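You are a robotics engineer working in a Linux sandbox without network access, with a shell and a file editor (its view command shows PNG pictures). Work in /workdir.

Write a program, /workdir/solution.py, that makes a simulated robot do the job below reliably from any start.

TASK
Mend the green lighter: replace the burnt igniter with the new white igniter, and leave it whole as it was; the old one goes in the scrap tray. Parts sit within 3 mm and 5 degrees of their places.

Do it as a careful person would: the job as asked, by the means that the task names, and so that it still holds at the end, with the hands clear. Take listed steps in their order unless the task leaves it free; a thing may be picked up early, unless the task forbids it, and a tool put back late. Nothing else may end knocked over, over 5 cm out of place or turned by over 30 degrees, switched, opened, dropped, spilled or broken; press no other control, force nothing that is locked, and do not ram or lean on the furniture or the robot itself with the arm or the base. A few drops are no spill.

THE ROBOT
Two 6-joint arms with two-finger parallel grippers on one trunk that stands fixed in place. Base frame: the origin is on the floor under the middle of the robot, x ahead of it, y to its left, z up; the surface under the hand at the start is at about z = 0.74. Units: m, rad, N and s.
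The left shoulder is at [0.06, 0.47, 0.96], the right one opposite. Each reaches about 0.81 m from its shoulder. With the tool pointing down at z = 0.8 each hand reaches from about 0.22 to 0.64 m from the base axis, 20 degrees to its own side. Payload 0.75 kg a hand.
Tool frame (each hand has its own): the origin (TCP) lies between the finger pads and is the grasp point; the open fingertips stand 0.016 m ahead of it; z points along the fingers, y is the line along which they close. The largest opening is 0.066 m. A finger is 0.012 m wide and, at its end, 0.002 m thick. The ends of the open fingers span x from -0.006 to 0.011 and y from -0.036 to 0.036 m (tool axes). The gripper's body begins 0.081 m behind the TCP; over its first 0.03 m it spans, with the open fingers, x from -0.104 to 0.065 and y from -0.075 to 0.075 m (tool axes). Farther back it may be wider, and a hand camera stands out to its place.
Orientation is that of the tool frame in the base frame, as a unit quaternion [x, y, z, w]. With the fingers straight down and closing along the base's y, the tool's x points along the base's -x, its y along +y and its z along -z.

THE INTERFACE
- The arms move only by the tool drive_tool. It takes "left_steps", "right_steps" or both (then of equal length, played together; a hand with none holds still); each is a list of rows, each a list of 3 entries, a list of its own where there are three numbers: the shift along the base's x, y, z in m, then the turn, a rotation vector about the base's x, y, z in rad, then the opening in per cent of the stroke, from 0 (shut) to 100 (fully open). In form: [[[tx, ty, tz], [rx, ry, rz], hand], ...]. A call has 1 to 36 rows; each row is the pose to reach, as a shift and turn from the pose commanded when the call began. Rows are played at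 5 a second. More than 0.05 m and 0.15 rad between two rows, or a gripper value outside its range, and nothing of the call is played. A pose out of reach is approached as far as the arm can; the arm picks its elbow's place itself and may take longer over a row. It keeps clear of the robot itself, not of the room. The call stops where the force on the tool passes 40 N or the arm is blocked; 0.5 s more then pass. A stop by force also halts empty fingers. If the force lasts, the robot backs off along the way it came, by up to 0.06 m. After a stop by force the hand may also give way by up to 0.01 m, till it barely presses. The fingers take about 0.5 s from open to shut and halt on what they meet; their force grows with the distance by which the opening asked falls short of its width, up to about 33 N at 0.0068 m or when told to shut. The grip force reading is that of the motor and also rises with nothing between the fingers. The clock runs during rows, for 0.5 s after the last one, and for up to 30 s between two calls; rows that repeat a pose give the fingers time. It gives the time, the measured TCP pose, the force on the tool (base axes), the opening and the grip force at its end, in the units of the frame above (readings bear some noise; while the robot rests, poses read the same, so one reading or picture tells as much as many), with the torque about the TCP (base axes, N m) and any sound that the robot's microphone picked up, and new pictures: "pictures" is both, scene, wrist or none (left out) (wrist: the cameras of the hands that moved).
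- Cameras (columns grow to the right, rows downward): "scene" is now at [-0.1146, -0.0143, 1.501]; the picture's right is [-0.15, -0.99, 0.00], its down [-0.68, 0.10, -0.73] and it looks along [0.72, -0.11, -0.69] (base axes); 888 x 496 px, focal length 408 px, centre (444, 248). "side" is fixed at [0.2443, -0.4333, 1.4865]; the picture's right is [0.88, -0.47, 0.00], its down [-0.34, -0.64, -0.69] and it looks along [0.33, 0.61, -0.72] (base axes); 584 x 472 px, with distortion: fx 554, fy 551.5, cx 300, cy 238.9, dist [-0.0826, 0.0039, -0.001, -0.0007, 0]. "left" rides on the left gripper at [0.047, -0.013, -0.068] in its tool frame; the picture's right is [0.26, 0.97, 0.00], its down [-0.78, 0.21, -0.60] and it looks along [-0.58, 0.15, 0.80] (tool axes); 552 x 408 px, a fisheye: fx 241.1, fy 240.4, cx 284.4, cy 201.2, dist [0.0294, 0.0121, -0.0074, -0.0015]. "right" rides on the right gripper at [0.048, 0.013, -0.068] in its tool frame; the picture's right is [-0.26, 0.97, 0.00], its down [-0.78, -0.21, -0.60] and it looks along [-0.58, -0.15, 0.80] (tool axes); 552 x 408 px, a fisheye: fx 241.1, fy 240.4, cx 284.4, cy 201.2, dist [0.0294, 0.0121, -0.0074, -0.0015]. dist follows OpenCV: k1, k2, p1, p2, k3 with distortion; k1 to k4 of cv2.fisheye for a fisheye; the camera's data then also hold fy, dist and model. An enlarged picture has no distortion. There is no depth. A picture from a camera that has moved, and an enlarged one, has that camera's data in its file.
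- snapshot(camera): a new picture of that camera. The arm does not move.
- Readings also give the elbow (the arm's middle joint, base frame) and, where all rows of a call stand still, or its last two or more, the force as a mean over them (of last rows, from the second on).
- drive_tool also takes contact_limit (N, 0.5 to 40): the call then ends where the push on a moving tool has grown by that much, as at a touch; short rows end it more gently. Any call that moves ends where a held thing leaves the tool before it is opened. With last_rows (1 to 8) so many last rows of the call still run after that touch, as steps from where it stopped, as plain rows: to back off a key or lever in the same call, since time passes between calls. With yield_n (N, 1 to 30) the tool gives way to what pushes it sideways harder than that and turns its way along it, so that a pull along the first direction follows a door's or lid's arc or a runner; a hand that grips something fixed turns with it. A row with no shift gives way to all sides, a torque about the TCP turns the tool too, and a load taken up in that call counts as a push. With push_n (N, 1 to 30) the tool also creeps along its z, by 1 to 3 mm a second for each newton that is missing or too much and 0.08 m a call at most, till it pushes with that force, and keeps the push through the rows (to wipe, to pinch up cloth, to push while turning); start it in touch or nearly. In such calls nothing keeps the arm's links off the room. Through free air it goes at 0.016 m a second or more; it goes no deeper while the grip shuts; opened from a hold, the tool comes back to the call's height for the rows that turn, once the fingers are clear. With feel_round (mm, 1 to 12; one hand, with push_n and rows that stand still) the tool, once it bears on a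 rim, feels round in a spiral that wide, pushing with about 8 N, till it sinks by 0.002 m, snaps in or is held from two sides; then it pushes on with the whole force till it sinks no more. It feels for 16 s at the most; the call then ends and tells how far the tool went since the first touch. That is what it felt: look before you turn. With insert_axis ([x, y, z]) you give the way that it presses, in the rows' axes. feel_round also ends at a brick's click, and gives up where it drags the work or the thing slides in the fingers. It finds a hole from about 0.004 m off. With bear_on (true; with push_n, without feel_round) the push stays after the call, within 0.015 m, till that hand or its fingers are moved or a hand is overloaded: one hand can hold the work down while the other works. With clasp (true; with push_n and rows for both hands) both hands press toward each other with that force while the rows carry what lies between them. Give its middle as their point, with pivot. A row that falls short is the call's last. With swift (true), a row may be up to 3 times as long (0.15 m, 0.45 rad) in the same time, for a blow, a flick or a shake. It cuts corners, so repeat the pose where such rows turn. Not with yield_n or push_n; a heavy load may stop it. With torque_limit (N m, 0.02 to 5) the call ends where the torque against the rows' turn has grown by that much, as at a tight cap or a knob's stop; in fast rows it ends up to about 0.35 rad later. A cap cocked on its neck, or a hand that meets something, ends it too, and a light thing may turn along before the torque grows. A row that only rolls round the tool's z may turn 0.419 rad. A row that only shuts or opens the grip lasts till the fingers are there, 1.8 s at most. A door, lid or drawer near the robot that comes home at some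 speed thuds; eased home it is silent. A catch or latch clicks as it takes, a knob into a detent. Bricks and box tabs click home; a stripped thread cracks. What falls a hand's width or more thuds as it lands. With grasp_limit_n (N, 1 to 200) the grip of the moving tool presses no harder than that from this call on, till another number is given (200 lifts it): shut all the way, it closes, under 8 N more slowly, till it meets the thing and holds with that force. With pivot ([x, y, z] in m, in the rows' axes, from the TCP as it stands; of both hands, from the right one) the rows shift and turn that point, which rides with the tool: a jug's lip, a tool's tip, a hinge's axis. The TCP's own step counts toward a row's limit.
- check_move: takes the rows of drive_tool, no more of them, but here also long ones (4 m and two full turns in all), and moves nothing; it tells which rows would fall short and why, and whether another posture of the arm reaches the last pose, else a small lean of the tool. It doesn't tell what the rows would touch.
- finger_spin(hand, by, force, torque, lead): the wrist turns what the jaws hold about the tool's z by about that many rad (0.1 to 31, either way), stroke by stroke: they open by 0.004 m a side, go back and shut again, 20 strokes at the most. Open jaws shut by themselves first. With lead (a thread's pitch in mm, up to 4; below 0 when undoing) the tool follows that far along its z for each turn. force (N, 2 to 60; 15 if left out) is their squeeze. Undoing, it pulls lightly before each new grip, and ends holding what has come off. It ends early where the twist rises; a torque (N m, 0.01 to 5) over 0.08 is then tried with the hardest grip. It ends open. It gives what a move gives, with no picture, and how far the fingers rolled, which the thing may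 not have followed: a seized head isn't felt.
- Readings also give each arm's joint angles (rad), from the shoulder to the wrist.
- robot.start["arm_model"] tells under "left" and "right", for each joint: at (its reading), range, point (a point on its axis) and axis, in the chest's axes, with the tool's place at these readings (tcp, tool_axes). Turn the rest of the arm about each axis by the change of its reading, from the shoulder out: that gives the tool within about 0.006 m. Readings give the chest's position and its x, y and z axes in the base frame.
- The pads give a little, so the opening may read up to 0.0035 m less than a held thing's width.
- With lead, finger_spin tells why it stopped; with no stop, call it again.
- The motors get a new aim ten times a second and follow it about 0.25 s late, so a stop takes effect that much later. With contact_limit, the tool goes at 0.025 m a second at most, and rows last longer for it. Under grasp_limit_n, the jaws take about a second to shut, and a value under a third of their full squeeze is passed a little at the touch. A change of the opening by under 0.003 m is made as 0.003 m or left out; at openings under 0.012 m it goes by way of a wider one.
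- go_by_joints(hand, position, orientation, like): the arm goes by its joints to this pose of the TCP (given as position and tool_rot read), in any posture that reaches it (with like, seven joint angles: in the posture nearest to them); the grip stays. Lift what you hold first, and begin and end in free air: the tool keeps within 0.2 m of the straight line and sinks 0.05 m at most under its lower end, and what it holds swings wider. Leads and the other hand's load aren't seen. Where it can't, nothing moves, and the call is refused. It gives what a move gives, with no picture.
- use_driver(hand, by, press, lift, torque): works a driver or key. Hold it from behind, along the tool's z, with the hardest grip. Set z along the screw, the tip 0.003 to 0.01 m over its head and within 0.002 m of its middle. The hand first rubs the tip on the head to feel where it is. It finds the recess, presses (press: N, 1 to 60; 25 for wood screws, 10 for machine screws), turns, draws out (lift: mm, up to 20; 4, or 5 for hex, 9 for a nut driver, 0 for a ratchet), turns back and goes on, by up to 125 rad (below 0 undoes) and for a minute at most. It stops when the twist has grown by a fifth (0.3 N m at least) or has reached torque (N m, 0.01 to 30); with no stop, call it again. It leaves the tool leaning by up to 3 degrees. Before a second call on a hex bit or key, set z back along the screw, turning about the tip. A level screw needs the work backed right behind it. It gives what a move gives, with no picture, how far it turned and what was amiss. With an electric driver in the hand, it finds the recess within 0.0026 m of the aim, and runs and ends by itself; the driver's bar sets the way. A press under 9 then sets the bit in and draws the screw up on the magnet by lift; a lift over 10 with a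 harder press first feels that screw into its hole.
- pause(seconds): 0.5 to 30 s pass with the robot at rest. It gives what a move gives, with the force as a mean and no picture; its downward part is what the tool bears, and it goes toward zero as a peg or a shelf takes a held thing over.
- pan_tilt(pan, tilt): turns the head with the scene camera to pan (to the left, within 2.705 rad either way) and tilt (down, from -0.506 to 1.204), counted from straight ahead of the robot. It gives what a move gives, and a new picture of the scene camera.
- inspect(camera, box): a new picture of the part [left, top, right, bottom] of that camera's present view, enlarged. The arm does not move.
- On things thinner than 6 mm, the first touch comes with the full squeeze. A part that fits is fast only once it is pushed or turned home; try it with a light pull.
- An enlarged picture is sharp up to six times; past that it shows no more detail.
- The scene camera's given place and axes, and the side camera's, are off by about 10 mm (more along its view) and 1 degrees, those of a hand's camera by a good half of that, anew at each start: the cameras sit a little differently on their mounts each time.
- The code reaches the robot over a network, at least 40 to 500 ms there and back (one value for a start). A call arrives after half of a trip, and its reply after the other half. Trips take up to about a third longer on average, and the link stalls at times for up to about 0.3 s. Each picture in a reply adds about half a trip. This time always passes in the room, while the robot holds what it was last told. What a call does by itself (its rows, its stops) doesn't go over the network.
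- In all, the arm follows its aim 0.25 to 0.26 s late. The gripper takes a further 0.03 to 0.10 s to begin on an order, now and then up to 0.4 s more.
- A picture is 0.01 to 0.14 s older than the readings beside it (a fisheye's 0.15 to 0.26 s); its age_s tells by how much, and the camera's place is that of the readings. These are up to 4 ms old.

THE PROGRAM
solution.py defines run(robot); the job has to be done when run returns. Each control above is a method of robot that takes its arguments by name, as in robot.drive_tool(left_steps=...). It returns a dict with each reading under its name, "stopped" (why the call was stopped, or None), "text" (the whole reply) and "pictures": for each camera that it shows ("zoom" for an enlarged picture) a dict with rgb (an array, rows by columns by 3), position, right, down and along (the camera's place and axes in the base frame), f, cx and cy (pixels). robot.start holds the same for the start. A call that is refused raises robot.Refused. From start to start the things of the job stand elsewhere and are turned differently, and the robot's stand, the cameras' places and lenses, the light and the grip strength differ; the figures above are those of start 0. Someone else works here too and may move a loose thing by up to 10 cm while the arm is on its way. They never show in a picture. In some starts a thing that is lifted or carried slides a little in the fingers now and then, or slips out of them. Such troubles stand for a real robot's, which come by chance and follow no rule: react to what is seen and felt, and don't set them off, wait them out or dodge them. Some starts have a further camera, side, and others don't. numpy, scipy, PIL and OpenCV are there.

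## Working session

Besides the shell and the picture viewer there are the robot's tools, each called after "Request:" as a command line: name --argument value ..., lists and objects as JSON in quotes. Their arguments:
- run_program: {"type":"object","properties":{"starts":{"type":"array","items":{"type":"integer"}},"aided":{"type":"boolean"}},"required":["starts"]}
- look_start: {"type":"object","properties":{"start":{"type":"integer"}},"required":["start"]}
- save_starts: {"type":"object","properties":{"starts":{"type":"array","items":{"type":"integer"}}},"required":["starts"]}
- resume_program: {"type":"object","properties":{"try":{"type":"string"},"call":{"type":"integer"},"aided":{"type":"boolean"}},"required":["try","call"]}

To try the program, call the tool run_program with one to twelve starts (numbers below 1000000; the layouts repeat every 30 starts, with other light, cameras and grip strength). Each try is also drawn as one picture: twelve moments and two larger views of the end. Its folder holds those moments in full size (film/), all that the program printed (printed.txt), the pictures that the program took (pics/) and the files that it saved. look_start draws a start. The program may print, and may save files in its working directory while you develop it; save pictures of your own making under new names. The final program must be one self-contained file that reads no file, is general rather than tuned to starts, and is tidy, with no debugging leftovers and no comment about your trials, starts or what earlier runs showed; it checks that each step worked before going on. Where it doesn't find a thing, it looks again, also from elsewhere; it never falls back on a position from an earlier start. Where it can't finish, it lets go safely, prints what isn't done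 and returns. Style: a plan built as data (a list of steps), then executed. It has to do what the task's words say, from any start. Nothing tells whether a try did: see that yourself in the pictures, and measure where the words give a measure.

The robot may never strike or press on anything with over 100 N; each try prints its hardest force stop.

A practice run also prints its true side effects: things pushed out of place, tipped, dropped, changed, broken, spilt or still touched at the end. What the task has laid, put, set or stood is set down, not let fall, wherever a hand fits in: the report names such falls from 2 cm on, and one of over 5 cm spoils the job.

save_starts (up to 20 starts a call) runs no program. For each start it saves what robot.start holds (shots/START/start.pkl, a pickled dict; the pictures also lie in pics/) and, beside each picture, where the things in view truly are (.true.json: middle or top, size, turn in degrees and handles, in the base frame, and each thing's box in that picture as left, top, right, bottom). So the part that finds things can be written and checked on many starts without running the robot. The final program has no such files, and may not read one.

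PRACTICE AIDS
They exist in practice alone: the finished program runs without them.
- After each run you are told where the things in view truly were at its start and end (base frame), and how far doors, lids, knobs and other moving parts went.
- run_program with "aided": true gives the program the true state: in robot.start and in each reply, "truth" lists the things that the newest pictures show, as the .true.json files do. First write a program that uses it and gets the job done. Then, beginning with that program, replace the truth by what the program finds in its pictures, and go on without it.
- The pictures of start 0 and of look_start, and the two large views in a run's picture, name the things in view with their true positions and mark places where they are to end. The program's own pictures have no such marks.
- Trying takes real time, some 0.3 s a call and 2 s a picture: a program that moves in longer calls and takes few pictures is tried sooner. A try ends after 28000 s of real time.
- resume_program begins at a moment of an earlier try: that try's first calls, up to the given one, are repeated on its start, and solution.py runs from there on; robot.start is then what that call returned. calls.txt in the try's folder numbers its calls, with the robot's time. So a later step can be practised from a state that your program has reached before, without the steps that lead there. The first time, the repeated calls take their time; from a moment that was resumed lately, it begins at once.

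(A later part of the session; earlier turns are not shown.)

```bash
cd /workdir && sed -n 270,530p src/f_job.py; cat dev/h.py; cat dev/mk.sh; ls runs | tail -20
```

```text
            self.look(self.right, self.lighter)
            self.right.move(self.lighter.pose @ at(BARREL_X, -145, 75, REST["right"].R), STROKE)
            picture = self.view(self.right, self.snapshot(self.right), self.collar)
            pose = self.seek(picture, self.collar, self.lighter.pose(np.array([BARREL_X, -95, 0]) * MM), 0.05)
            if not pose:
                raise Trouble("the collar can't be made out")
            self.lay(self.collar, self.lighter.pose @ at(BARREL_X, self.collar_y(pose), 0))
        self.take(self.right, self.collar)
        self.tracker.hold(self.lighter, self.left)
        self.tracker.hold(self.collar, self.right)
        self.look(self.left, self.lighter)

    def release_both_ends(self):
        self.lay(self.collar, self.collar.pose)
        if self.collar_y() > COLLAR_ON - 15:
            self.collar.frame, self.collar.bearer = self.collar.seat, self.lighter
        self.let_go(self.right, self.collar.grip.opening)
        self.lay(self.lighter, self.lighter.pose)
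        self.let_go(self.left, self.lighter.grip.opening)

    def regroup(self):
        """After a failure: sets down what the hands hold, and takes them clear of the work."""
        if self.collar.held:
            self.release_both_ends()
        for arm in self.arms[::-1]:
            part = self.load(arm)
            if part and self.holds(arm):
                self.lift(arm)
                place = self.free_place(part)
                self.carry(arm, self.cruising(part, place))
                self.lower(arm, place)
            else:
                if part:
                    self.lay(part, part.pose)
                if arm in self.grips or arm.pose.p[2] < CRUISE_Z:
                    self.let_go(arm, min(66, arm.width / MM + 12))

    # ------------------------------------------------------------ the steps

    def survey(self):
        """Finds the things, and how the hand cameras and the arms' readings are off."""
        things = [self.board, self.tray, self.lighter, self.new]
        self.search(things, np.array([0.48, 0.05, 0]), 0.35)
        for part in things[1:]:
            part.attach(self.board, part.pose)
        for hand, side in (("right", -1), ("left", 1)):
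            arm = self.alone(hand)
            for offset, reach in (((-0.12, 0.18 * side, 0.19), 48), ((-0.10, 0.12 * side, 0.11), 24)):
                arm.move(Pose(self.board.pose.p + offset, REST[hand].R), STROKE)
                picture = self.snapshot(arm)
                arm.mount = find_mount(picture, hand, arm.width) or arm.mount
                if not self.tracker.fit(arm, self.view(arm, picture, self.board), self.board, reach, 0.5):
                    raise Trouble("the board can't be made out")
            if arm.mount is MOUNT[hand]:
                raise Trouble(f"the {hand} camera doesn't show the fingers")
        for part in things[1:]:
            self.lay(part, part.pose, shift=0.01)
        edge = self.board.body[:, 0].min()
        self.bench = Pose.flat(min(0.36, edge - 0.065), -0.04, TABLE_Z, 0)

    def fetch_lighter(self):
        arm = self.alone("left")
        self.take(arm, self.lighter)
        self.home = self.home or self.lighter.pose
        self.tracker.hold(self.lighter, arm)
        self.look(arm, self.lighter)
        self.lift(arm)
        self.set_down(arm, self.bench)
        self.look(arm, self.lighter)
        self.lighter.shape = COVER + BARREL

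    def pull_collar(self):
        self.hold_by_both_ends()
        if self.collar_y() > COLLAR_ON - 10:
            bases = self.strain(-1, "pop")
            self.left.play([bases[0]])
        self.slide_collar((-70, -100, COLLAR_OFF))
        self.release_both_ends()
        if self.collar_y() > COLLAR_OFF + 15:
            raise Trouble("the collar doesn't come off")

    def pry_cover(self):
        """The right hand holds the barrel down while the left pulls at the cover's front."""
        left, right, cover = self.left, self.right, self.cover
        if cover.bearer is not self.lighter:
            return
        self.take(self.alone("right"), self.lighter, BARREL_GRIP)
        slack = right.command
        right.play([slack + 0.05 * Arm.SHOULDER])
        self.take(left, cover)
        cover.attach(left, cover.pose)
        self.link.sounds.clear()
        base = left.command
        for pull in np.arange(0.049, 0.125, 0.009):
            left.play([base - pull * Arm.SHOULDER])
            if self.link.heard("pop"):
                break
        else:
            left.play([base])
            cover.frame, cover.bearer = cover.seat, self.lighter
            raise Trouble("the cover doesn't come off")
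        self.tracker.hold(cover, left)
        self.lighter.shape = SHELL + BARREL
        self.carry(left, self.cruising(cover, self.lighter.pose))
        right.play([slack])
        self.let_go(right, BARREL_GRIP.opening)

    def put_aside(self, hand, name):
        arm, part = self.alone(hand), getattr(self, name)
        self.pick(arm, part)
        self.set_down(arm, self.free_place(part))
        self.look(arm, part)

    def scrap(self, hand, name):
        arm, part = self.alone(hand), getattr(self, name)
        self.pick(arm, part)
        self.locate(arm, self.tray)
        spot = Pose.flat(*self.tray.pose.p, 0)
        self.carry(arm, self.cruising(part, spot))
        self.lower(arm, spot)

    def insert(self, arm, part, entry, aside=None):
        """Lowers the part in the hand into its seat, which begins `entry` above it, and lets go.

        A part that would hide the lighter is held `aside` for the look.
        """
        seat = lambda: self.lighter.pose @ part.seat
        miss = lambda: seat().inv()(part.pose(part.middle)) - part.middle
        sights = [part] if aside else [part, self.lighter]
        for _ in range(5):
            self.carry(arm, self.cruising(part, seat() @ aside if aside else seat()))
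            self.look(arm, part, self.lighter)
            if aside:
                self.carry(arm, self.cruising(part, seat()))
            self.carry(arm, seat().raised(entry + 0.011))
            self.look(arm, *sights)
            for _ in range(5):
                self.carry(arm, seat().raised(entry + 0.002))
                if np.linalg.norm(miss()[:2]) < 0.8 * MM:
                    break
                self.carry(arm, seat().raised(entry + 0.007))
            self.carry(arm, seat().raised(-0.0015), free=False)
            self.tracker.loosen(part, 0.006)
            self.look(arm, *sights)
            self.miss = miss(), seat().inv() @ part.pose
            if np.all(np.abs(miss()) < np.array([1.3, 1.3, 1.8]) * MM):
                part.frame, part.bearer = part.seat, self.lighter
                return self.let_go(arm, part.grip.opening)
            self.lift(arm)
        raise Trouble(f"the {part.name} doesn't go into its seat")

    def fit(self, hand, name, entry):
        arm, part = self.alone(hand), getattr(self, name)
        self.pick(arm, part)
        self.locate(arm, self.lighter)
        self.insert(arm, part, entry * MM)
        picture = self.snapshot(arm)
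        self.tracker.lay(part, part.pose, part.pose.p[2] + part.foot)
        seen = self.refit(arm, picture, self.lighter) and self.refit(arm, picture, part)
        off = (self.lighter.pose @ part.seat).inv() @ part.pose
        self.off = off
        part.frame, part.bearer = part.seat, self.lighter
        if not seen or np.linalg.norm(off.p) > 2.5 * MM or off.angle > np.radians(4):
            raise Trouble(f"the {part.name} doesn't lie in its seat")

    def close_cover(self):
        arm, cover = self.alone("left"), self.cover
        self.pick(arm, cover)
        self.link.sounds.clear()
        self.insert(arm, cover, 9 * MM, at(62, 25, 0))
        self.lighter.shape = COVER + BARREL
        if not self.link.heard("snap"):
            self.press_cover(arm)

    def press_cover(self, arm):
        top = lambda: self.lighter.pose @ at(-2, 60, HEIGHT, pointing(HEADING[arm.hand], 0))
        arm.move(top().raised(0.025), 0.016)
        self.look(arm, self.lighter)
        for height in (0.008, 0.003):
            arm.move(top().raised(height))
        arm.move(top(), free=False)
        base = arm.command
        for force in range(4, 32, 3):
            arm.play([base + arm.torques(-force * UP)])
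            if self.link.heard("snap"):
                break
        arm.play([base])
        self.let_go(arm, 16)
        if not self.link.heard("snap"):
            raise Trouble("the cover doesn't snap shut")

    def push_collar(self):
        self.hold_by_both_ends()
        self.link.sounds.clear()
        self.slide_collar((-80, -55, -48, -42, -37, -33))
        if not self.link.heard("snap"):
            for arm, base in zip(self.arms, self.strain(1, "snap")):
                arm.play([base])
        self.release_both_ends()
        if not self.link.heard("snap"):
            raise Trouble("the collar doesn't snap on")
        self.lighter.shape = COVER

    def return_lighter(self):
        arm = self.alone("left")
        self.pick(arm, self.lighter)
        self.set_down(arm, self.home)
        self.look(arm, self.lighter)

    def withdraw(self):
        for arm in self.arms:
            self.rest(arm)


# Each step: what it does, the skill, and the skill's arguments.
PLAN = [
    ("find the things", Job.survey),
    ("lay the lighter where both hands reach it", Job.fetch_lighter),
    ("pull the collar off the case", Job.pull_collar),
    ("pry the cover off", Job.pry_cover),
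    ("put the cover aside", Job.put_aside, "left", "cover"),
    ("take the trigger out", Job.put_aside, "right", "trigger"),
    ("put the burnt igniter in the scrap tray", Job.scrap, "right", "burnt"),
    ("fit the new igniter", Job.fit, "left", "new", 4),
    ("fit the trigger", Job.fit, "right", "trigger", 4),
    ("close the cover", Job.close_cover),
    ("push the collar home", Job.push_collar),
    ("put the lighter back", Job.return_lighter),
    ("take the hands clear", Job.withdraw),
]
ATTEMPTS = 4


def attempt(action, *arguments):
    """Runs an action; gives what went wrong, or None."""
    try:
        action(*arguments)
    except Trouble as trouble:
        return str(trouble)


def run(robot):
    job = Job(robot)
    for number, (title, skill, *arguments) in enumerate(PLAN):
        for _ in range(ATTEMPTS):
            trouble = attempt(skill, job, *arguments)
            if not trouble:
                break
            print(f"Trouble at '{title}': {trouble}.")
            any(not attempt(job.regroup) for _ in range(3))
        else:
            attempt(job.withdraw)
            print("Not done:", "; ".join(step[0] for step in PLAN[number:]))
            return
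    print("The lighter is mended.")


# ------------- dev harness
import pickle, os, time, io
np.set_printoptions(linewidth=200,formatter=dict(float=lambda x:'%.1f'%x,int=lambda x:'%d'%x))
def fmt(p): return '%s%s'%(np.round(p.p*1e3,1),np.round(np.degrees(rotvec(p.R)),1))
LOG=open('log.txt','w'); LOOKS=[]; NC=[0]; TRUTH={}; RAW=[]
def log(*a): print('',file=LOG); print(*a,file=LOG,flush=True,end='')
_call=Link.call
def call(s,c,**k):
    NC[0]+=1
    class Spy:
        Refused=s.robot.Refused
        def __getattr__(_,n):
            def f(**kk):
                r=getattr(robot,n)(**kk); s.last=r; return r
            return f
    robot=s.robot; s.robot=Spy(); s.last=None
    try: return _call(s,c,**k)
    finally:
        s.robot=robot; r=s.last
        if r:
            for t in r.get('truth',[]):
                if 'centre' in t: TRUTH[t['name']]=t
            extra=[l[:150] for l in r['text'].splitlines() if not l.startswith(('left','right','chest','head','time','truth','pict'))]
            if c=='drive_tool':
                a=s.arms['right_steps' in k]; h=a.hand
                print('\n  #%d t%.0f %s n%d tip%s F%s w%.1f %s'%(NC[0],r['time_s'],h[0].upper(),len(k[h+'_steps']),np.round(a.pose.p*1e3,1),np.round(r[h+'_contact_force']).astype(int),a.width*1e3,' '.join(extra)),end='',file=LOG)
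            elif c=='snapshot': s.pos=list(r['pictures'][k['camera']]['position']); s.n=NC[0]
Link.call=call
_play=Arm.play
def play(s,*a,**k):
    _play(s,*a,**k); print(' e%s'%np.round((s.command-s.q)*1e3).astype(int),file=LOG,end='')
Arm.play=play
_move=Arm.move
def move(s,goal,opening=None,free=True):
    _move(s,goal,opening,free); print(' miss',np.round(goal.twist_to(s.pose)*[1e3,1e3,1e3,57.3,57.3,57.3],1),'' if free else 'touch',file=LOG,end='')
Arm.move=move
_fit=Tracker.fit
def fit(s,a,pic,part,reach,least):
    rel=a.pose.inv()@part.pose; t0=a.pose; ok=_fit(s,a,pic,part,reach,least); d=(a.pose@rel).twist_to(part.pose)*[1e3,1e3,1e3,57.3,57.3,57.3]
    log('    fit[%d] #%d %s %s%s r%d %s %.2f n%d chi%.0f d%s tipd%s'%(len(LOOKS),a.link.n,a.hand[0].upper(),part.name,'(held)'*part.held,reach,'ok' if ok else 'NO',*s.quality,np.round(d,1),np.round((a.pose.p-t0.p)*1e3,1)),fmt(part.pose) if ok and part.name!='board' else '')
    c=a.pose@a.mount
    LOOKS.append(dict(hand=a.hand,position=a.link.pos,n=a.link.n,cam=(c.p,c.R),clear=np.packbits(pic.clear),part=part.name,pose=(part.pose.p,part.pose.R),shape=[(e.channel,e.rings,e.along,e.faint) for e in part.shape],truth=dict(TRUTH)))
    return ok
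Tracker.fit=fit
_seek=Job.seek
def seek(s,pic,part,c,r):
    p=_seek(s,pic,part,c,r); log('    seek %s %.2f'%(part.name,s.score),fmt(p) if p else None); return p
Job.seek=seek
_mount=find_mount
def find_mount(p,h,w):
    m=_mount(p,h,w); log('    mount',h,m and fmt(MOUNT[h].inv()@m)); return m
_lift=Job.lift; _let=Job.let_go
def note(s):
    if hasattr(s,'miss'): log('   SEAT',s.miss[0]*1e3,fmt(s.miss[1])); del s.miss; truth()
def lift(s,a): note(s); _lift(s,a)
def let_go(s,a,o): note(s); _let(s,a,o)
Job.lift=lift; Job.let_go=let_go
def truth():
    log('   TRUTH',*['%s %s y%.0f t%.0f |'%(n[:9],np.round(np.array(t['centre'])*1e3).astype(int),t['yaw'],t['tilt']) for n,t in TRUTH.items() if 'gas l' not in n])
class Pk(pickle.Pickler):
    def persistent_id(s,o):
        for n in ('Pose','Part','Arm','Link','Job','Tracker','Chain','Edges','Grip'):
            if o is globals()[n]: return n
class Up(pickle.Unpickler):
    def persistent_load(s,n): return globals()[n]
def save(job,name):
    l=job.link; keep=l.robot,l.reply,l.last; l.robot=l.reply=l.last=None
    Pk(open(name,'wb')).dump((job,NC[0])); l.robot,l.reply,l.last=keep
def load(robot,name):
    job,NC[0]=Up(open('/workdir/runs/'+name,'rb')).load(); job.link.robot=robot; job.link.reply=robot.start; return job
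RESUME=None; LAST=99
def run(robot):
    job,first=(load(robot,'%s/state%d.pkl'%RESUME),RESUME[1]) if RESUME else (Job(robot),0)
    job.link.last=None; t0=time.process_time(); marks=[]
    try:
        for number,(title,skill,*arguments) in enumerate(PLAN):
            if number<first: continue
            save(job,'state%d.pkl'%number); marks.append('%d@%d'%(number,NC[0]))
            if number>LAST: break
            for _ in range(ATTEMPTS):
                log('=== %d %s (call %d)'%(number,title,NC[0]))
                trouble=attempt(skill,job,*arguments); truth()
                if hasattr(job,'off'): log('   off',fmt(job.off)); del job.off
                if not trouble: break
                print('TROUBLE',number,'call',NC[0],trouble[:160]); log('!!! TROUBLE',trouble)
                for _ in range(3):
                    t=attempt(job.regroup)
                    if not t: break
                    print('  regroup:',t[:100]); log('!!! regroup',t)
            else:
                attempt(job.withdraw); print('NOT DONE',number); break
        else: print('MENDED')
    finally:
        pickle.dump(LOOKS,open('looks.pkl','wb')); print(*marks,'cpu %.0f'%(time.process_time()-t0))
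#!/bin/bash
# usage: mk.sh ['python lines']
cd /workdir; cat src/[a-f]_*.py dev/h.py > solution.py; for f in "$@"; do echo "$f" >> solution.py; done; python3 -m py_compile solution.py
036_start0
037_start0
037_start1
037_start2
038_start1
039_start0
039_start1
040_start0
040_start1
041_start0
041_start1
042_start0
043_start0
043_start1
044_start0
044_start1
045_start2
045_start3
045_start4
045_start5
```

```bash
cd /workdir && ls runs/045_start3 && sed -n '/=== 3 /,$p' runs/045_start3/log.txt | cut -c1-230 | head -150
```

```text
calls.txt
film
film.png
log.txt
looks.pkl
pics
printed.txt
solution.py
state0.pkl
state1.pkl
state2.pkl
state3.pkl
=== 3 pry the cover off (call 132)
  #133 t201 L n16 tip[335.1 335.4 914.8] F[8 -2 -1] w65.6  e[-1 3 24 1 -17 -13] miss [5.1 -4.6 14.8 -1.4 -1.4 0.3] 
  #134 t204 R n8 tip[366.8 -16.8 851.1] F[-8 -9 0] w65.6  e[4 3 -12 5 8 -2] miss [1.7 -2.1 -1.9 -0.3 0.1 -0.5] 
    fit[64] #135 R board r11 ok 0.95 n54 chi1 d[-0.6 -1.2 -0.9 -0.1 0.2 -0.1] tipd[0.6 0.7 0.1] 
    seek lighter 0.98 [363.6 -44.0 740.0][0.0 0.0 -1.3]
    fit[65] #135 R lighter r4 ok 0.99 n183 chi0 d[0.6 1.6 0.1 0.0 -0.0 0.2] tipd[0.0 -0.3 -0.1] [364.1 -42.8 740.0][-0.0 -0.0 -1.1]
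  #136 t207 R n5 tip[355.9 -86.4 795.3] F[6 7 -5] w30.5  e[-5 -33 2 17 6 -12] miss [-0.6 0.2 -0.7 -0.3 -0.1 0.1] 
    fit[66] #137 R lighter r4 ok 1.00 n75 chi0 d[0.1 0.6 -0.3 -0.0 0.0 -0.2] tipd[-0.0 -0.1 0.3] [364.3 -42.3 740.0][-0.0 -0.0 -1.2]
    fit[67] #137 R board r6 ok 1.00 n21 chi0 d[0.1 0.1 0.1 -0.0 -0.0 0.0] tipd[-0.1 -0.0 -0.0] 
  #138 t209 R n2 tip[356.8 -86.7 772.1] F[1 1 4] w30.5  e[-3 3 0 15 6 -14] miss [0.3 -0.5 0.1 0.0 0.1 -0.2] 
    fit[68] #139 R lighter r4 ok 1.00 n59 chi1 d[0.6 -0.4 0.3 -0.0 -0.0 -0.0] tipd[-0.0 -0.0 -0.3] [364.8 -42.8 740.0][-0.0 -0.0 -1.3]
    fit[69] #139 R board r6 ok 1.00 n18 chi1 d[0.6 0.1 0.2 0.0 0.0 -0.0] tipd[-0.5 -0.1 -0.2] 
  #140 t211 R n2 tip[355.2 -86.7 759.2] F[1 3 4] w30.5  e[-3 4 -2 6 4 -8] miss [-1.4 -0.0 0.2 0.2 0.3 -0.1] 
  #141 t212 R n2 tip[355.9 -88.0 749.0] F[-5 -6 4] w30.5  e[-2 3 -14 12 5 -10] miss [-0.7 -1.4 -1.0 -0.2 0.1 0.1] 
  #142 t213 R n2 tip[356.5 -86.4 746.7] F[-5 -6 4] w30.5  e[1 5 -14 15 7 -15] miss [-0.1 0.2 0.7 -0.0 -0.1 -0.0] 
    fit[70] #143 R lighter r4 ok 1.00 n43 chi0 d[0.2 0.0 0.2 -0.0 -0.0 -0.2] tipd[0.0 -0.0 -0.2] [364.6 -42.8 740.0][-0.0 -0.0 -1.5]
    fit[71] #143 R board r6 ok 1.00 n15 chi0 d[-0.3 0.0 -0.2 -0.0 -0.0 0.0] tipd[0.2 0.0 0.1] 
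  #144 t216 R n5 tip[356.9 -85.0 746.4] F[-6 -6 3] w9.7  e[1 3 -11 5 6 -3]
  #145 t218 R n2 tip[357.2 -84.9 745.1] F[-9 -11 26] w9.7  e[2 48 -8 -2 6 -1]
  #146 t222 L n16 tip[363.5 -13.2 785.8] F[-9 11 2] w65.6  e[2 23 -17 14 7 -7] miss [-3.7 7.7 -21.2 1.8 0.1 -0.3] 
    fit[72] #147 L lighter r4 ok 0.80 n147 chi6 d[1.4 1.8 3.7 0.1 0.0 0.7] tipd[-0.9 -0.7 -3.7] [365.3 -41.8 740.0][0.0 -0.0 -0.9]
    fit[73] #147 L board r6 ok 1.00 n53 chi3 d[-2.3 0.4 -1.1 0.1 0.3 0.1] tipd[1.9 -0.1 0.2] 
  #148 t224 L n2 tip[369.4 -19.3 781.6] F[-8 10 2] w65.6  e[-3 19 -11 22 -5 -7] miss [0.0 0.7 -1.4 0.4 0.1 -0.3] 
    fit[74] #149 L lighter r4 ok 0.80 n147 chi1 d[-0.2 0.6 -0.0 0.1 0.0 -0.0] tipd[-0.1 -0.1 -0.0] [366.9 -41.6 740.0][0.0 -0.0 -1.0]
    fit[75] #149 L board r6 ok 1.00 n52 chi1 d[-0.1 -0.1 0.0 0.0 -0.0 -0.1] tipd[0.2 -0.1 0.1] 
  #150 t226 L n2 tip[369.5 -19.0 770.2] F[3 -3 4] w65.6  e[-2 21 2 21 -6 -12] miss [0.2 0.7 0.1 0.1 0.2 0.2] 
  #151 t227 L n2 tip[368.7 -18.9 759.8] F[2 -2 3] w65.6  e[2 20 2 25 -5 -22] miss [-0.5 0.8 -1.3 0.3 0.3 0.4] 
  #152 t228 L n2 tip[368.7 -19.1 755.2] F[3 -3 2] w65.6  e[-3 19 -3 17 2 -11] miss [-0.6 0.6 -1.8 -0.0 0.1 0.1] 
    fit[76] #153 L lighter r4 ok 0.75 n138 chi2 d[1.4 0.2 0.3 0.1 0.0 0.2] tipd[-0.1 -0.1 -0.4] [368.3 -41.5 740.0][0.0 -0.0 -0.8]
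    fit[77] #153 L board r6 ok 1.00 n35 chi0 d[-0.2 0.1 -0.1 -0.0 0.0 0.0] tipd[0.2 0.0 0.0] 
  #154 t230 L n3 tip[372.1 -21.3 770.5] F[-2 1 -5] w65.6  e[-5 -26 -8 22 7 -15] miss [1.4 -1.7 0.4 -0.2 -0.4 0.0] 
  #155 t232 L n3 tip[369.1 -18.5 758.7] F[2 -2 3] w65.6  e[-5 18 -2 22 1 -14] miss [-1.5 1.0 -2.3 0.2 0.1 -0.1] 
  #156 t233 L n2 tip[370.5 -19.6 755.2] F[-7 9 3] w65.6  e[-5 17 -17 19 8 -9] miss [-0.1 -0.0 -1.8 -0.1 -0.2 -0.0] 
    fit[78] #157 L lighter r4 ok 0.74 n137 chi0 d[0.5 0.3 -0.1 0.0 -0.0 0.0] tipd[-0.0 -0.1 0.1] [368.9 -41.3 740.1][0.0 -0.0 -0.9]
    fit[79] #157 L board r6 ok 1.00 n37 chi0 d[-0.2 0.1 -0.1 0.0 0.0 0.0] tipd[0.2 -0.0 0.1] 
  #158 t235 L n2 tip[371.6 -20.3 770.8] F[-2 1 -5] w65.6  e[-4 -26 -11 16 6 -5] miss [0.4 -1.0 0.7 -0.2 -0.2 -0.2] 
  #159 t237 L n3 tip[369.8 -18.1 758.9] F[-1 1 2] w65.6  e[-5 20 -10 14 10 -7] miss [-1.4 1.2 -2.2 -0.0 0.1 0.2] 
  #160 t238 L n2 tip[370.8 -18.5 755.5] F[-6 9 3] w65.6  e[-4 16 -14 17 4 -12] miss [-0.4 0.8 -1.5 0.3 0.2 0.0] 
    fit[80] #161 L lighter r4 ok 0.74 n137 chi0 d[0.1 0.0 -0.1 0.0 -0.0 -0.1] tipd[-0.0 -0.1 0.1] [369.1 -41.3 740.1][0.0 -0.0 -1.0]
    fit[81] #161 L board r6 ok 1.00 n37 chi0 d[-0.2 0.0 -0.1 0.0 0.0 0.0] tipd[0.1 -0.0 0.0] 
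  #162 t240 L n2 tip[372.0 -20.2 772.8] F[-2 2 -5] w65.6  e[-2 -23 -9 10 1 -2] miss [0.6 -0.8 2.8 -0.3 0.1 -0.2] 
  #163 t241 L n2 tip[370.5 -19.0 761.6] F[2 -3 3] w65.6  e[-1 22 -4 24 1 -19] miss [-0.9 0.3 0.5 0.2 -0.0 0.2] 
  #164 t243 L n2 tip[372.4 -20.5 757.3] F[-4 4 2] w65.6  e[-6 18 -12 22 5 -17] miss [1.0 -1.1 0.3 -0.1 -0.2 0.2] 
    fit[82] #165 L lighter r4 ok 0.73 n135 chi0 d[0.1 0.4 -0.0 0.0 -0.0 0.0] tipd[-0.0 -0.1 0.0] [369.3 -41.0 740.1][0.0 -0.0 -1.0]
    fit[83] #165 L board r6 ok 1.00 n38 chi0 d[-0.1 0.0 -0.1 0.0 0.0 -0.0] tipd[0.1 -0.0 0.1] 
  #166 t246 L n5 tip[372.5 -20.7 757.5] F[-6 7 3] w49.4  e[-6 18 -10 20 3 -14]
  #167 t247 L n2 tip[372.4 -20.6 757.5] F[-3 2 -11] w49.4  e[-6 -32 -9 21 1 -14]
  #168 t248 L n2 tip[372.5 -20.5 757.6] F[1 -5 -15] w49.4  e[-5 -41 -9 22 0 -14]
  #169 t250 L n2 tip[372.3 -20.3 757.7] F[4 -5 -16] w49.4  e[-6 -49 -9 25 -1 -17]
  #170 t251 L n2 tip[372.4 -20.1 757.7] F[3 -5 -20] w49.4  e[-6 -58 -9 27 -1 -18]
  #171 t252 L n2 tip[372.7 -20.2 758.1] F[3 -6 -20] w49.4  e[-6 -66 -9 27 -2 -19]
  #172 t254 L n2 tip[373.0 -20.2 758.2] F[7 -10 -21] w49.4  e[-6 -75 -9 27 -1 -17]
  #173 t255 L n2 tip[372.8 -20.0 758.4] F[2 -5 -24] w49.4  e[-5 -84 -9 28 -3 -18]
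  #174 t256 L n2 tip[372.8 -19.9 758.6] F[6 -10 -25] w49.4  e[-6 -92 -8 31 -4 -19]
  #175 t258 L n2 tip[372.8 -19.8 759.0] F[5 -9 -27] w49.4  e[-6 -101 -8 32 -6 -21]
  #176 t259 L n3 tip[373.6 -19.8 757.7] F[0 1 6] w49.4  e[-3 17 -8 20 -2 -8]
   TRUTH white ign [485 285 757] y-90 t0 | red trigg [370 -15 755] y-92 t2 | green cas [368 15 762] y-92 t2 | nose coll [355 -162 752] y93 t92 | scrap tra [485 -135 762] y-90 t0 | green lig [366 -40 750] y-92 t2 |
!!! TROUBLE the cover doesn't come off
  #177 t261 R n5 tip[358.6 -83.1 741.7] F[-4 -3 24] w20.8  e[1 35 4 -2 6 -5]
  #178 t263 R n3 tip[357.5 -83.3 751.7] F[3 3 -7] w21.9  e[-1 -36 1 15 6 -15] miss [-1.1 -0.2 -1.9 -0.3 0.2 0.0] touch
  #179 t264 R n3 tip[359.8 -82.9 793.7] F[-1 0 -6] w21.9  e[-2 -30 -14 4 11 3] miss [1.2 0.2 0.7 0.3 -0.3 0.2] 
  #180 t266 L n5 tip[374.8 -20.3 757.3] F[-6 7 2] w61.6  e[-2 16 -8 17 5 -7]
  #181 t268 L n2 tip[374.8 -20.7 770.0] F[0 -2 -5] w61.6  e[-2 -24 -8 15 7 -6] miss [-0.0 -0.4 0.7 -0.1 -0.1 -0.2] touch
  #182 t269 L n2 tip[376.8 -23.6 797.2] F[4 -5 -4] w61.6  e[-2 -27 3 18 -3 -12] miss [2.1 -3.3 4.2 -0.4 -0.2 -0.2] 
=== 3 pry the cover off (call 182)
  #183 t273 L n17 tip[333.1 335.8 911.5] F[9 -3 -2] w61.6  e[-5 -6 29 1 -15 -16] miss [3.1 -4.2 11.5 -1.3 -1.0 0.2] 
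  #184 t275 R n5 tip[370.6 -13.5 851.8] F[-7 -10 -1] w65.6  e[5 5 -19 4 11 -1] miss [0.0 -1.8 -1.3 -0.1 0.2 -0.3] 
    fit[84] #185 R board r11 ok 0.93 n57 chi0 d[-0.4 0.3 -0.4 0.0 0.1 -0.0] tipd[0.4 -0.4 0.3] 
    seek lighter 0.97 [370.9 -39.2 740.0][0.0 0.0 -1.3]
    fit[85] #185 R lighter r4 ok 0.99 n183 chi0 d[-0.9 -0.6 0.0 0.0 -0.0 -0.8] tipd[0.1 0.1 -0.0] [370.2 -39.7 740.0][0.0 -0.0 -2.0]
  #186 t278 R n5 tip[361.7 -82.4 796.1] F[8 7 -4] w29.7  e[-4 -32 0 12 5 -9] miss [-0.2 1.0 0.1 -0.1 -0.0 0.2] 
    fit[86] #187 R lighter r4 ok 1.00 n77 chi0 d[0.4 0.3 -0.3 -0.0 0.0 -0.1] tipd[-0.1 -0.0 0.3] [370.6 -39.5 740.0][0.0 -0.0 -2.1]
    fit[87] #187 R board r6 ok 1.00 n21 chi0 d[0.3 0.0 0.2 0.0 -0.0 0.0] tipd[-0.3 -0.0 -0.0] 
  #188 t280 R n3 tip[362.5 -84.2 773.6] F[2 2 5] w29.7  e[-1 9 -4 14 4 -8] miss [0.6 -1.0 1.6 0.0 -0.1 0.1] 
    fit[88] #189 R lighter r4 ok 1.00 n60 chi0 d[0.1 -0.1 0.1 0.0 -0.0 -0.1] tipd[0.0 0.0 -0.1] [370.4 -39.6 740.0][0.0 -0.0 -2.2]
    fit[89] #189 R board r6 ok 1.00 n18 chi0 d[0.1 0.0 0.0 0.0 -0.0 0.0] tipd[-0.1 -0.0 -0.0] 
  #190 t282 R n2 tip[361.1 -84.7 757.9] F[0 -1 4] w29.7  e[6 6 -4 9 0 -3] miss [-0.8 -1.4 -1.1 -0.1 0.4 0.0] 
  #191 t284 R n2 tip[361.2 -83.7 749.9] F[-6 -6 5] w29.7  e[5 7 -18 8 2 -5] miss [-0.6 -0.4 -0.1 0.0 0.2 -0.1] 
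  #192 t285 R n2 tip[361.4 -82.4 745.5] F[-5 -6 5] w29.7  e[3 4 -13 11 1 -11] miss [-0.4 1.0 -0.5 -0.0 0.2 -0.1] 
    fit[90] #193 R lighter r4 ok 1.00 n43 chi0 d[0.2 -0.3 0.3 -0.0 -0.0 -0.2] tipd[0.0 -0.0 -0.3] [370.5 -39.9 740.0][-0.0 -0.0 -2.4]
    fit[91] #193 R board r6 ok 1.00 n15 chi0 d[-0.2 0.1 -0.1 -0.0 -0.0 0.0] tipd[0.1 0.0 0.0] 
  #194 t288 R n5 tip[361.8 -80.9 745.3] F[-3 -4 5] w9.7  e[2 2 -12 1 4 8]
  #195 t289 R n2 tip[362.4 -81.3 744.0] F[-8 -12 26] w9.7  e[3 49 -10 2 6 -1]
  #196 t293 L n16 tip[371.1 -7.4 786.2] F[-8 11 2] w65.6  e[3 22 -21 12 14 -2] miss [-2.3 10.6 -20.8 1.7 0.0 -0.2] 
    fit[92] #197 L lighter r4 ok 0.95 n174 chi3 d[2.5 -0.7 -0.5 0.3 -0.0 0.2] tipd[-1.4 0.0 0.3] [371.7 -40.7 740.0][0.0 -0.0 -2.2]
    fit[93] #197 L board r6 ok 1.00 n57 chi0 d[-0.5 0.1 -0.2 0.0 0.1 0.0] tipd[0.4 -0.0 0.0] 
  #198 t295 L n2 tip[373.9 -18.5 781.3] F[-7 10 3] w65.6  e[3 16 -14 18 -1 -7] miss [-0.8 0.4 -1.7 0.4 0.3 -0.2] 
    fit[94] #199 L lighter r4 ok 0.86 n159 chi1 d[0.1 0.2 -0.5 0.2 0.0 0.1] tipd[-0.1 -0.2 0.4] [372.2 -41.0 740.0][0.0 -0.0 -2.2]
    fit[95] #199 L board r6 ok 1.00 n53 chi0 d[-0.1 0.0 -0.0 0.0 0.0 0.0] tipd[0.1 -0.0 0.0] 
  #200 t297 L n2 tip[374.8 -20.1 770.5] F[2 -2 3] w65.6  e[2 18 -3 12 5 -1] miss [-0.1 -1.0 0.5 -0.2 -0.0 -0.1] 
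  #201 t298 L n2 tip[373.6 -18.2 760.1] F[-5 5 2] w65.6  e[3 17 -5 13 -1 -3] miss [-1.3 0.9 -0.9 0.2 0.3 -0.1] 
  #202 t300 L n2 tip[373.8 -17.9 755.4] F[1 -1 2] w65.6  e[2 16 -5 17 -1 -7] miss [-1.1 1.2 -1.6 0.3 0.2 -0.0] 
    fit[96] #203 L lighter r4 ok 0.85 n157 chi2 d[0.3 1.0 -0.5 0.3 0.1 -0.0] tipd[-0.1 -0.4 0.4] [372.5 -40.5 740.0][0.0 -0.0 -2.3]
    fit[97] #203 L board r6 ok 1.00 n39 chi2 d[-0.5 0.1 -0.1 -0.0 -0.0 0.1] tipd[0.4 0.1 0.0] 
  #204 t302 L n3 tip[377.4 -20.4 773.2] F[-1 0 -6] w65.6  e[-2 -25 -11 12 6 -6] miss [1.9 -1.9 3.2 -0.4 -0.3 0.2] 
  #205 t303 L n3 tip[376.1 -17.6 763.1] F[2 -3 3] w65.6  e[-2 23 -4 24 -1 -15] miss [0.7 0.9 2.1 0.2 -0.2 0.2] 
  #206 t304 L n2 tip[375.5 -17.8 757.5] F[-6 8 3] w65.6  e[-1 21 -17 14 -1 -7] miss [0.0 0.6 0.4 -0.0 0.2 0.1] 
    fit[98] #207 L lighter r4 ok 0.86 n158 chi1 d[0.6 0.2 -0.2 0.2 0.0 -0.1] tipd[-0.1 -0.2 0.2] [373.3 -40.5 740.0][0.0 -0.0 -2.4]
    fit[99] #207 L board r6 ok 1.00 n41 chi1 d[0.1 0.1 0.0 -0.0 0.0 0.0] tipd[-0.2 0.1 -0.1] 
  #208 t307 L n5 tip[375.8 -18.3 757.5] F[-5 8 6] w49.7  e[-1 20 -15 18 0 -7]
  #209 t309 L n2 tip[375.9 -18.3 757.4] F[-2 2 -7] w49.7  e[-2 -29 -14 21 0 -9]
  #210 t310 L n2 tip[376.2 -18.3 757.7] F[5 -6 -13] w49.7  e[-1 -38 -14 22 0 -4]
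  #211 t311 L n2 tip[376.5 -17.8 757.9] F[0 -1 -15] w49.7  e[-1 -46 -14 24 -1 -6]
  #212 t312 L n2 tip[376.7 -17.6 758.2] F[-1 2 -17] w49.7  e[-1 -55 -13 29 -2 -6]
  #213 t314 L n2 tip[376.7 -17.5 759.0] F[-4 4 -20] w49.7  e[0 -63 -10 28 -9 -9]
  #214 t315 L n2 tip[377.0 -17.4 759.5] F[4 -4 -19] w49.7  e[0 -72 -10 30 -10 -7]
  #215 t316 L n2 tip[377.3 -17.6 759.4] F[5 -5 -22] w49.7  e[0 -81 -8 32 -10 -7]
  #216 t318 L n2 tip[377.5 -17.6 759.6] F[5 -6 -23] w49.7  e[0 -90 -8 33 -10 -7]
  #217 t319 L n2 tip[377.8 -17.6 759.8] F[9 -10 -25] w49.7  e[0 -99 -8 33 -9 -6]
  #218 t321 L n3 tip[377.3 -17.3 757.8] F[-5 5 2] w49.7  e[2 18 -9 22 -9 -2]
   TRUTH white ign [485 285 757] y-90 t0 | red trigg [374 -13 755] y-93 t2 | green cas [373 18 762] y-93 t2 | nose coll [358 -159 752] y90 t92 | scrap tra [485 -135 762] y-90 t0 | green lig [371 -38 750] y-93 t2 |
!!! TROUBLE the cover doesn't come off
  #219 t323 R n5 tip[362.2 -79.8 741.9] F[-5 -6 24] w20.5  e[-1 40 0 5 3 -9]
  #220 t324 R n3 tip[362.5 -79.6 754.9] F[6 7 -5] w21.9  e[-1 -28 -3 10 6 -8] miss [0.3 0.2 1.0 0.0 -0.1 -0.1] touch
  #221 t326 R n3 tip[363.2 -78.8 792.3] F[-1 0 -6] w21.9  e[0 -35 -9 6 3 2] miss [1.0 1.0 -0.7 0.1 -0.1 0.3] 
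  #222 t328 L n5 tip[378.1 -18.4 757.7] F[-4 4 2] w61.8  e[3 16 -7 15 -4 -4]
  #223 t329 L n2 tip[377.8 -18.4 771.0] F[1 -1 -6] w61.8  e[3 -22 -6 15 2 -8] miss [-0.3 0.0 1.4 0.0 -0.0 -0.0] touch
  #224 t330 L n2 tip[379.8 -21.4 796.1] F[1 0 -6] w61.8  e[2 -26 -3 13 1 -7] miss [1.7 -3.0 3.1 -0.4 -0.2 -0.0] 
=== 3 pry the cover off (call 224)
  #225 t335 L n17 tip[335.8 334.2 915.9] F[8 -3 -2] w61.8  e[-6 -1 28 -4 -17 -16] miss [5.8 -5.8 15.9 -1.4 -1.5 0.2] 
  #226 t337 R n5 tip[375.1 -10.6 852.6] F[-7 -9 1] w65.9  e[2 6 -20 9 14 0] miss [-0.9 0.5 -0.4 0.1 -0.3 -0.0] 
    fit[100] #227 R board r11 ok 0.91 n62 chi0 d[-0.6 -0.7 -0.6 -0.1 0.1 0.0] tipd[0.4 0.6 0.0] 
    seek lighter 0.97 [373.6 -38.5 740.0][0.0 0.0 -3.8]
    fit[101] #227 R lighter r4 ok 0.99 n183 chi1 d[0.8 0.7 -0.1 -0.0 -0.0 1.4] tipd[-0.1 -0.1 0.1] [374.2 -37.8 740.0][-0.0 -0.0 -2.4]
  #228 t340 R n5 tip[366.1 -81.1 797.3] F[6 9 -4] w30.0  e[-3 -31 0 12 2 -8] miss [0.5 0.4 1.3 -0.0 0.3 -0.1] 
    fit[102] #229 R lighter r4 ok 1.00 n77 chi0 d[0.4 0.5 -0.1 -0.0 0.0 -0.2] tipd[-0.1 -0.1 0.1] [374.6 -37.4 740.0][-0.0 -0.0 -2.6]
    fit[103] #229 R board r6 ok 1.00 n22 chi0 d[0.4 -0.0 0.2 0.0 -0.0 -0.0] tipd[-0.3 -0.0 -0.0] 
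  #230 t342 R n3 tip[365.2 -80.9 772.9] F[2 2 4] w30.0  e[2 9 -2 15 4 -14] miss [-0.3 0.1 0.9 0.0 -0.0 -0.2] 
    fit[104] #231 R lighter r4 ok 1.00 n61 chi0 d[0.5 -0.3 0.1 0.0 -0.0 -0.2] tipd[-0.0 0.0 -0.1] [374.7 -37.7 740.0][-0.0 -0.0 -2.8]
    fit[105] #231 R board r6 ok 1.00 n18 chi0 d[0.4 0.0 0.1 0.0 0.0 -0.0] tipd[-0.3 -0.0 -0.1] 
  #232 t344 R n2 tip[364.7 -82.7 758.2] F[-1 0 3] w30.0  e[-2 8 -4 12 0 -10] miss [-0.9 -1.3 -0.8 -0.1 0.3 -0.0] 
  #233 t345 R n2 tip[365.1 -81.6 750.1] F[-6 -6 4] w30.0  e[3 9 -16 12 1 -15] miss [-0.4 -0.3 0.1 -0.0 0.1 -0.2] 
  #234 t346 R n2 tip[365.3 -80.8 745.5] F[-4 -5 4] w30.0  e[3 7 -15 7 4 -4] miss [-0.2 0.5 -0.5 0.1 -0.1 0.2] 
    fit[106] #235 R lighter r4 ok 1.00 n43 chi0 d[-0.1 -0.2 0.2 -0.0 -0.0 -0.1] tipd[0.0 0.0 -0.1] [374.3 -37.9 740.0][-0.0 -0.0 -2.8]
    fit[107] #235 R board r6 ok 1.00 n14 chi1 d[-0.5 0.0 -0.2 -0.0 -0.0 0.0] tipd[0.4 0.1 0.1] 
  #236 t349 R n5 tip[366.1 -79.7 745.1] F[-6 -5 3] w9.7  e[1 4 -11 11 4 -8]
  #237 t350 R n2 tip[367.2 -79.3 743.8] F[-8 -9 23] w9.7  e[4 48 -8 -2 6 4]
  #238 t355 L n16 tip[375.2 -5.7 782.4] F[-8 11 0] w65.6  e[2 17 -14 10 8 -5] miss [-2.3 10.3 -24.6 2.0 0.3 -0.2] 
    fit[108] #239 L lighter r4 ok 0.99 n183 chi2 d[1.7 -1.3 0.0 0.3 -0.0 -0.1] tipd[-0.9 0.4 -0.2] [375.4 -39.0 740.0][0.0 -0.0 -2.9]
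    fit[109] #239 L board r6 ok 1.00 n57 chi0 d[-1.0 0.3 -0.5 -0.0 0.1 0.1] tipd[0.6 0.0 0.0] 
  #240 t356 L n2 tip[379.5 -17.3 783.4] F[-7 10 3] w65.6  e[0 14 -4 26 -6 -18] miss [0.5 -0.2 0.4 0.4 -0.1 -0.1] 
    fit[110] #241 L lighter r4 ok 0.99 n183 chi1 d[0.2 0.1 -0.4 0.2 0.0 -0.1] tipd[-0.1 -0.2 0.4] [376.2 -39.2 740.0][0.0 -0.0 -3.1]
    fit[111] #241 L board r6 ok 1.00 n57 chi1 d[0.4 -0.2 0.1 0.0 -0.0 -0.1] tipd[-0.2 -0.1 -0.0] 
  #242 t358 L n2 tip[378.7 -18.4 771.7] F[2 -4 4] w65.6  e[-5 17 4 18 -3 -10] miss [-0.4 -0.9 1.6 -0.2 -0.0 -0.1] 
  #243 t360 L n2 tip[378.5 -17.5 761.8] F[3 -3 2] w65.6  e[-4 18 2 16 -2 -8] miss [-0.5 -0.1 0.8 -0.1 0.0 -0.1] 
  #244 t361 L n2 tip[379.7 -17.3 757.7] F[-4 5 3] w65.6  e[-3 19 -11 15 2 -8] miss [0.7 0.1 0.7 -0.1 -0.1 0.2] 
    fit[112] #245 L lighter r4 ok 0.99 n183 chi3 d[0.6 1.2 -0.5 0.2 0.0 0.0] tipd[-0.0 -0.4 0.4] [376.6 -38.6 740.0][0.0 -0.0 -3.1]
    fit[113] #245 L board r6 ok 1.00 n41 chi1 d[-0.1 0.2 -0.2 -0.0 0.0 0.1] tipd[-0.1 0.1 -0.1] 
  #246 t364 L n5 tip[379.8 -17.7 757.9] F[-4 6 5] w49.7  e[-3 18 -11 14 2 -5]
  #247 t365 L n2 tip[379.9 -17.7 757.9] F[-1 0 -7] w49.7  e[-3 -31 -10 15 2 -5]
```

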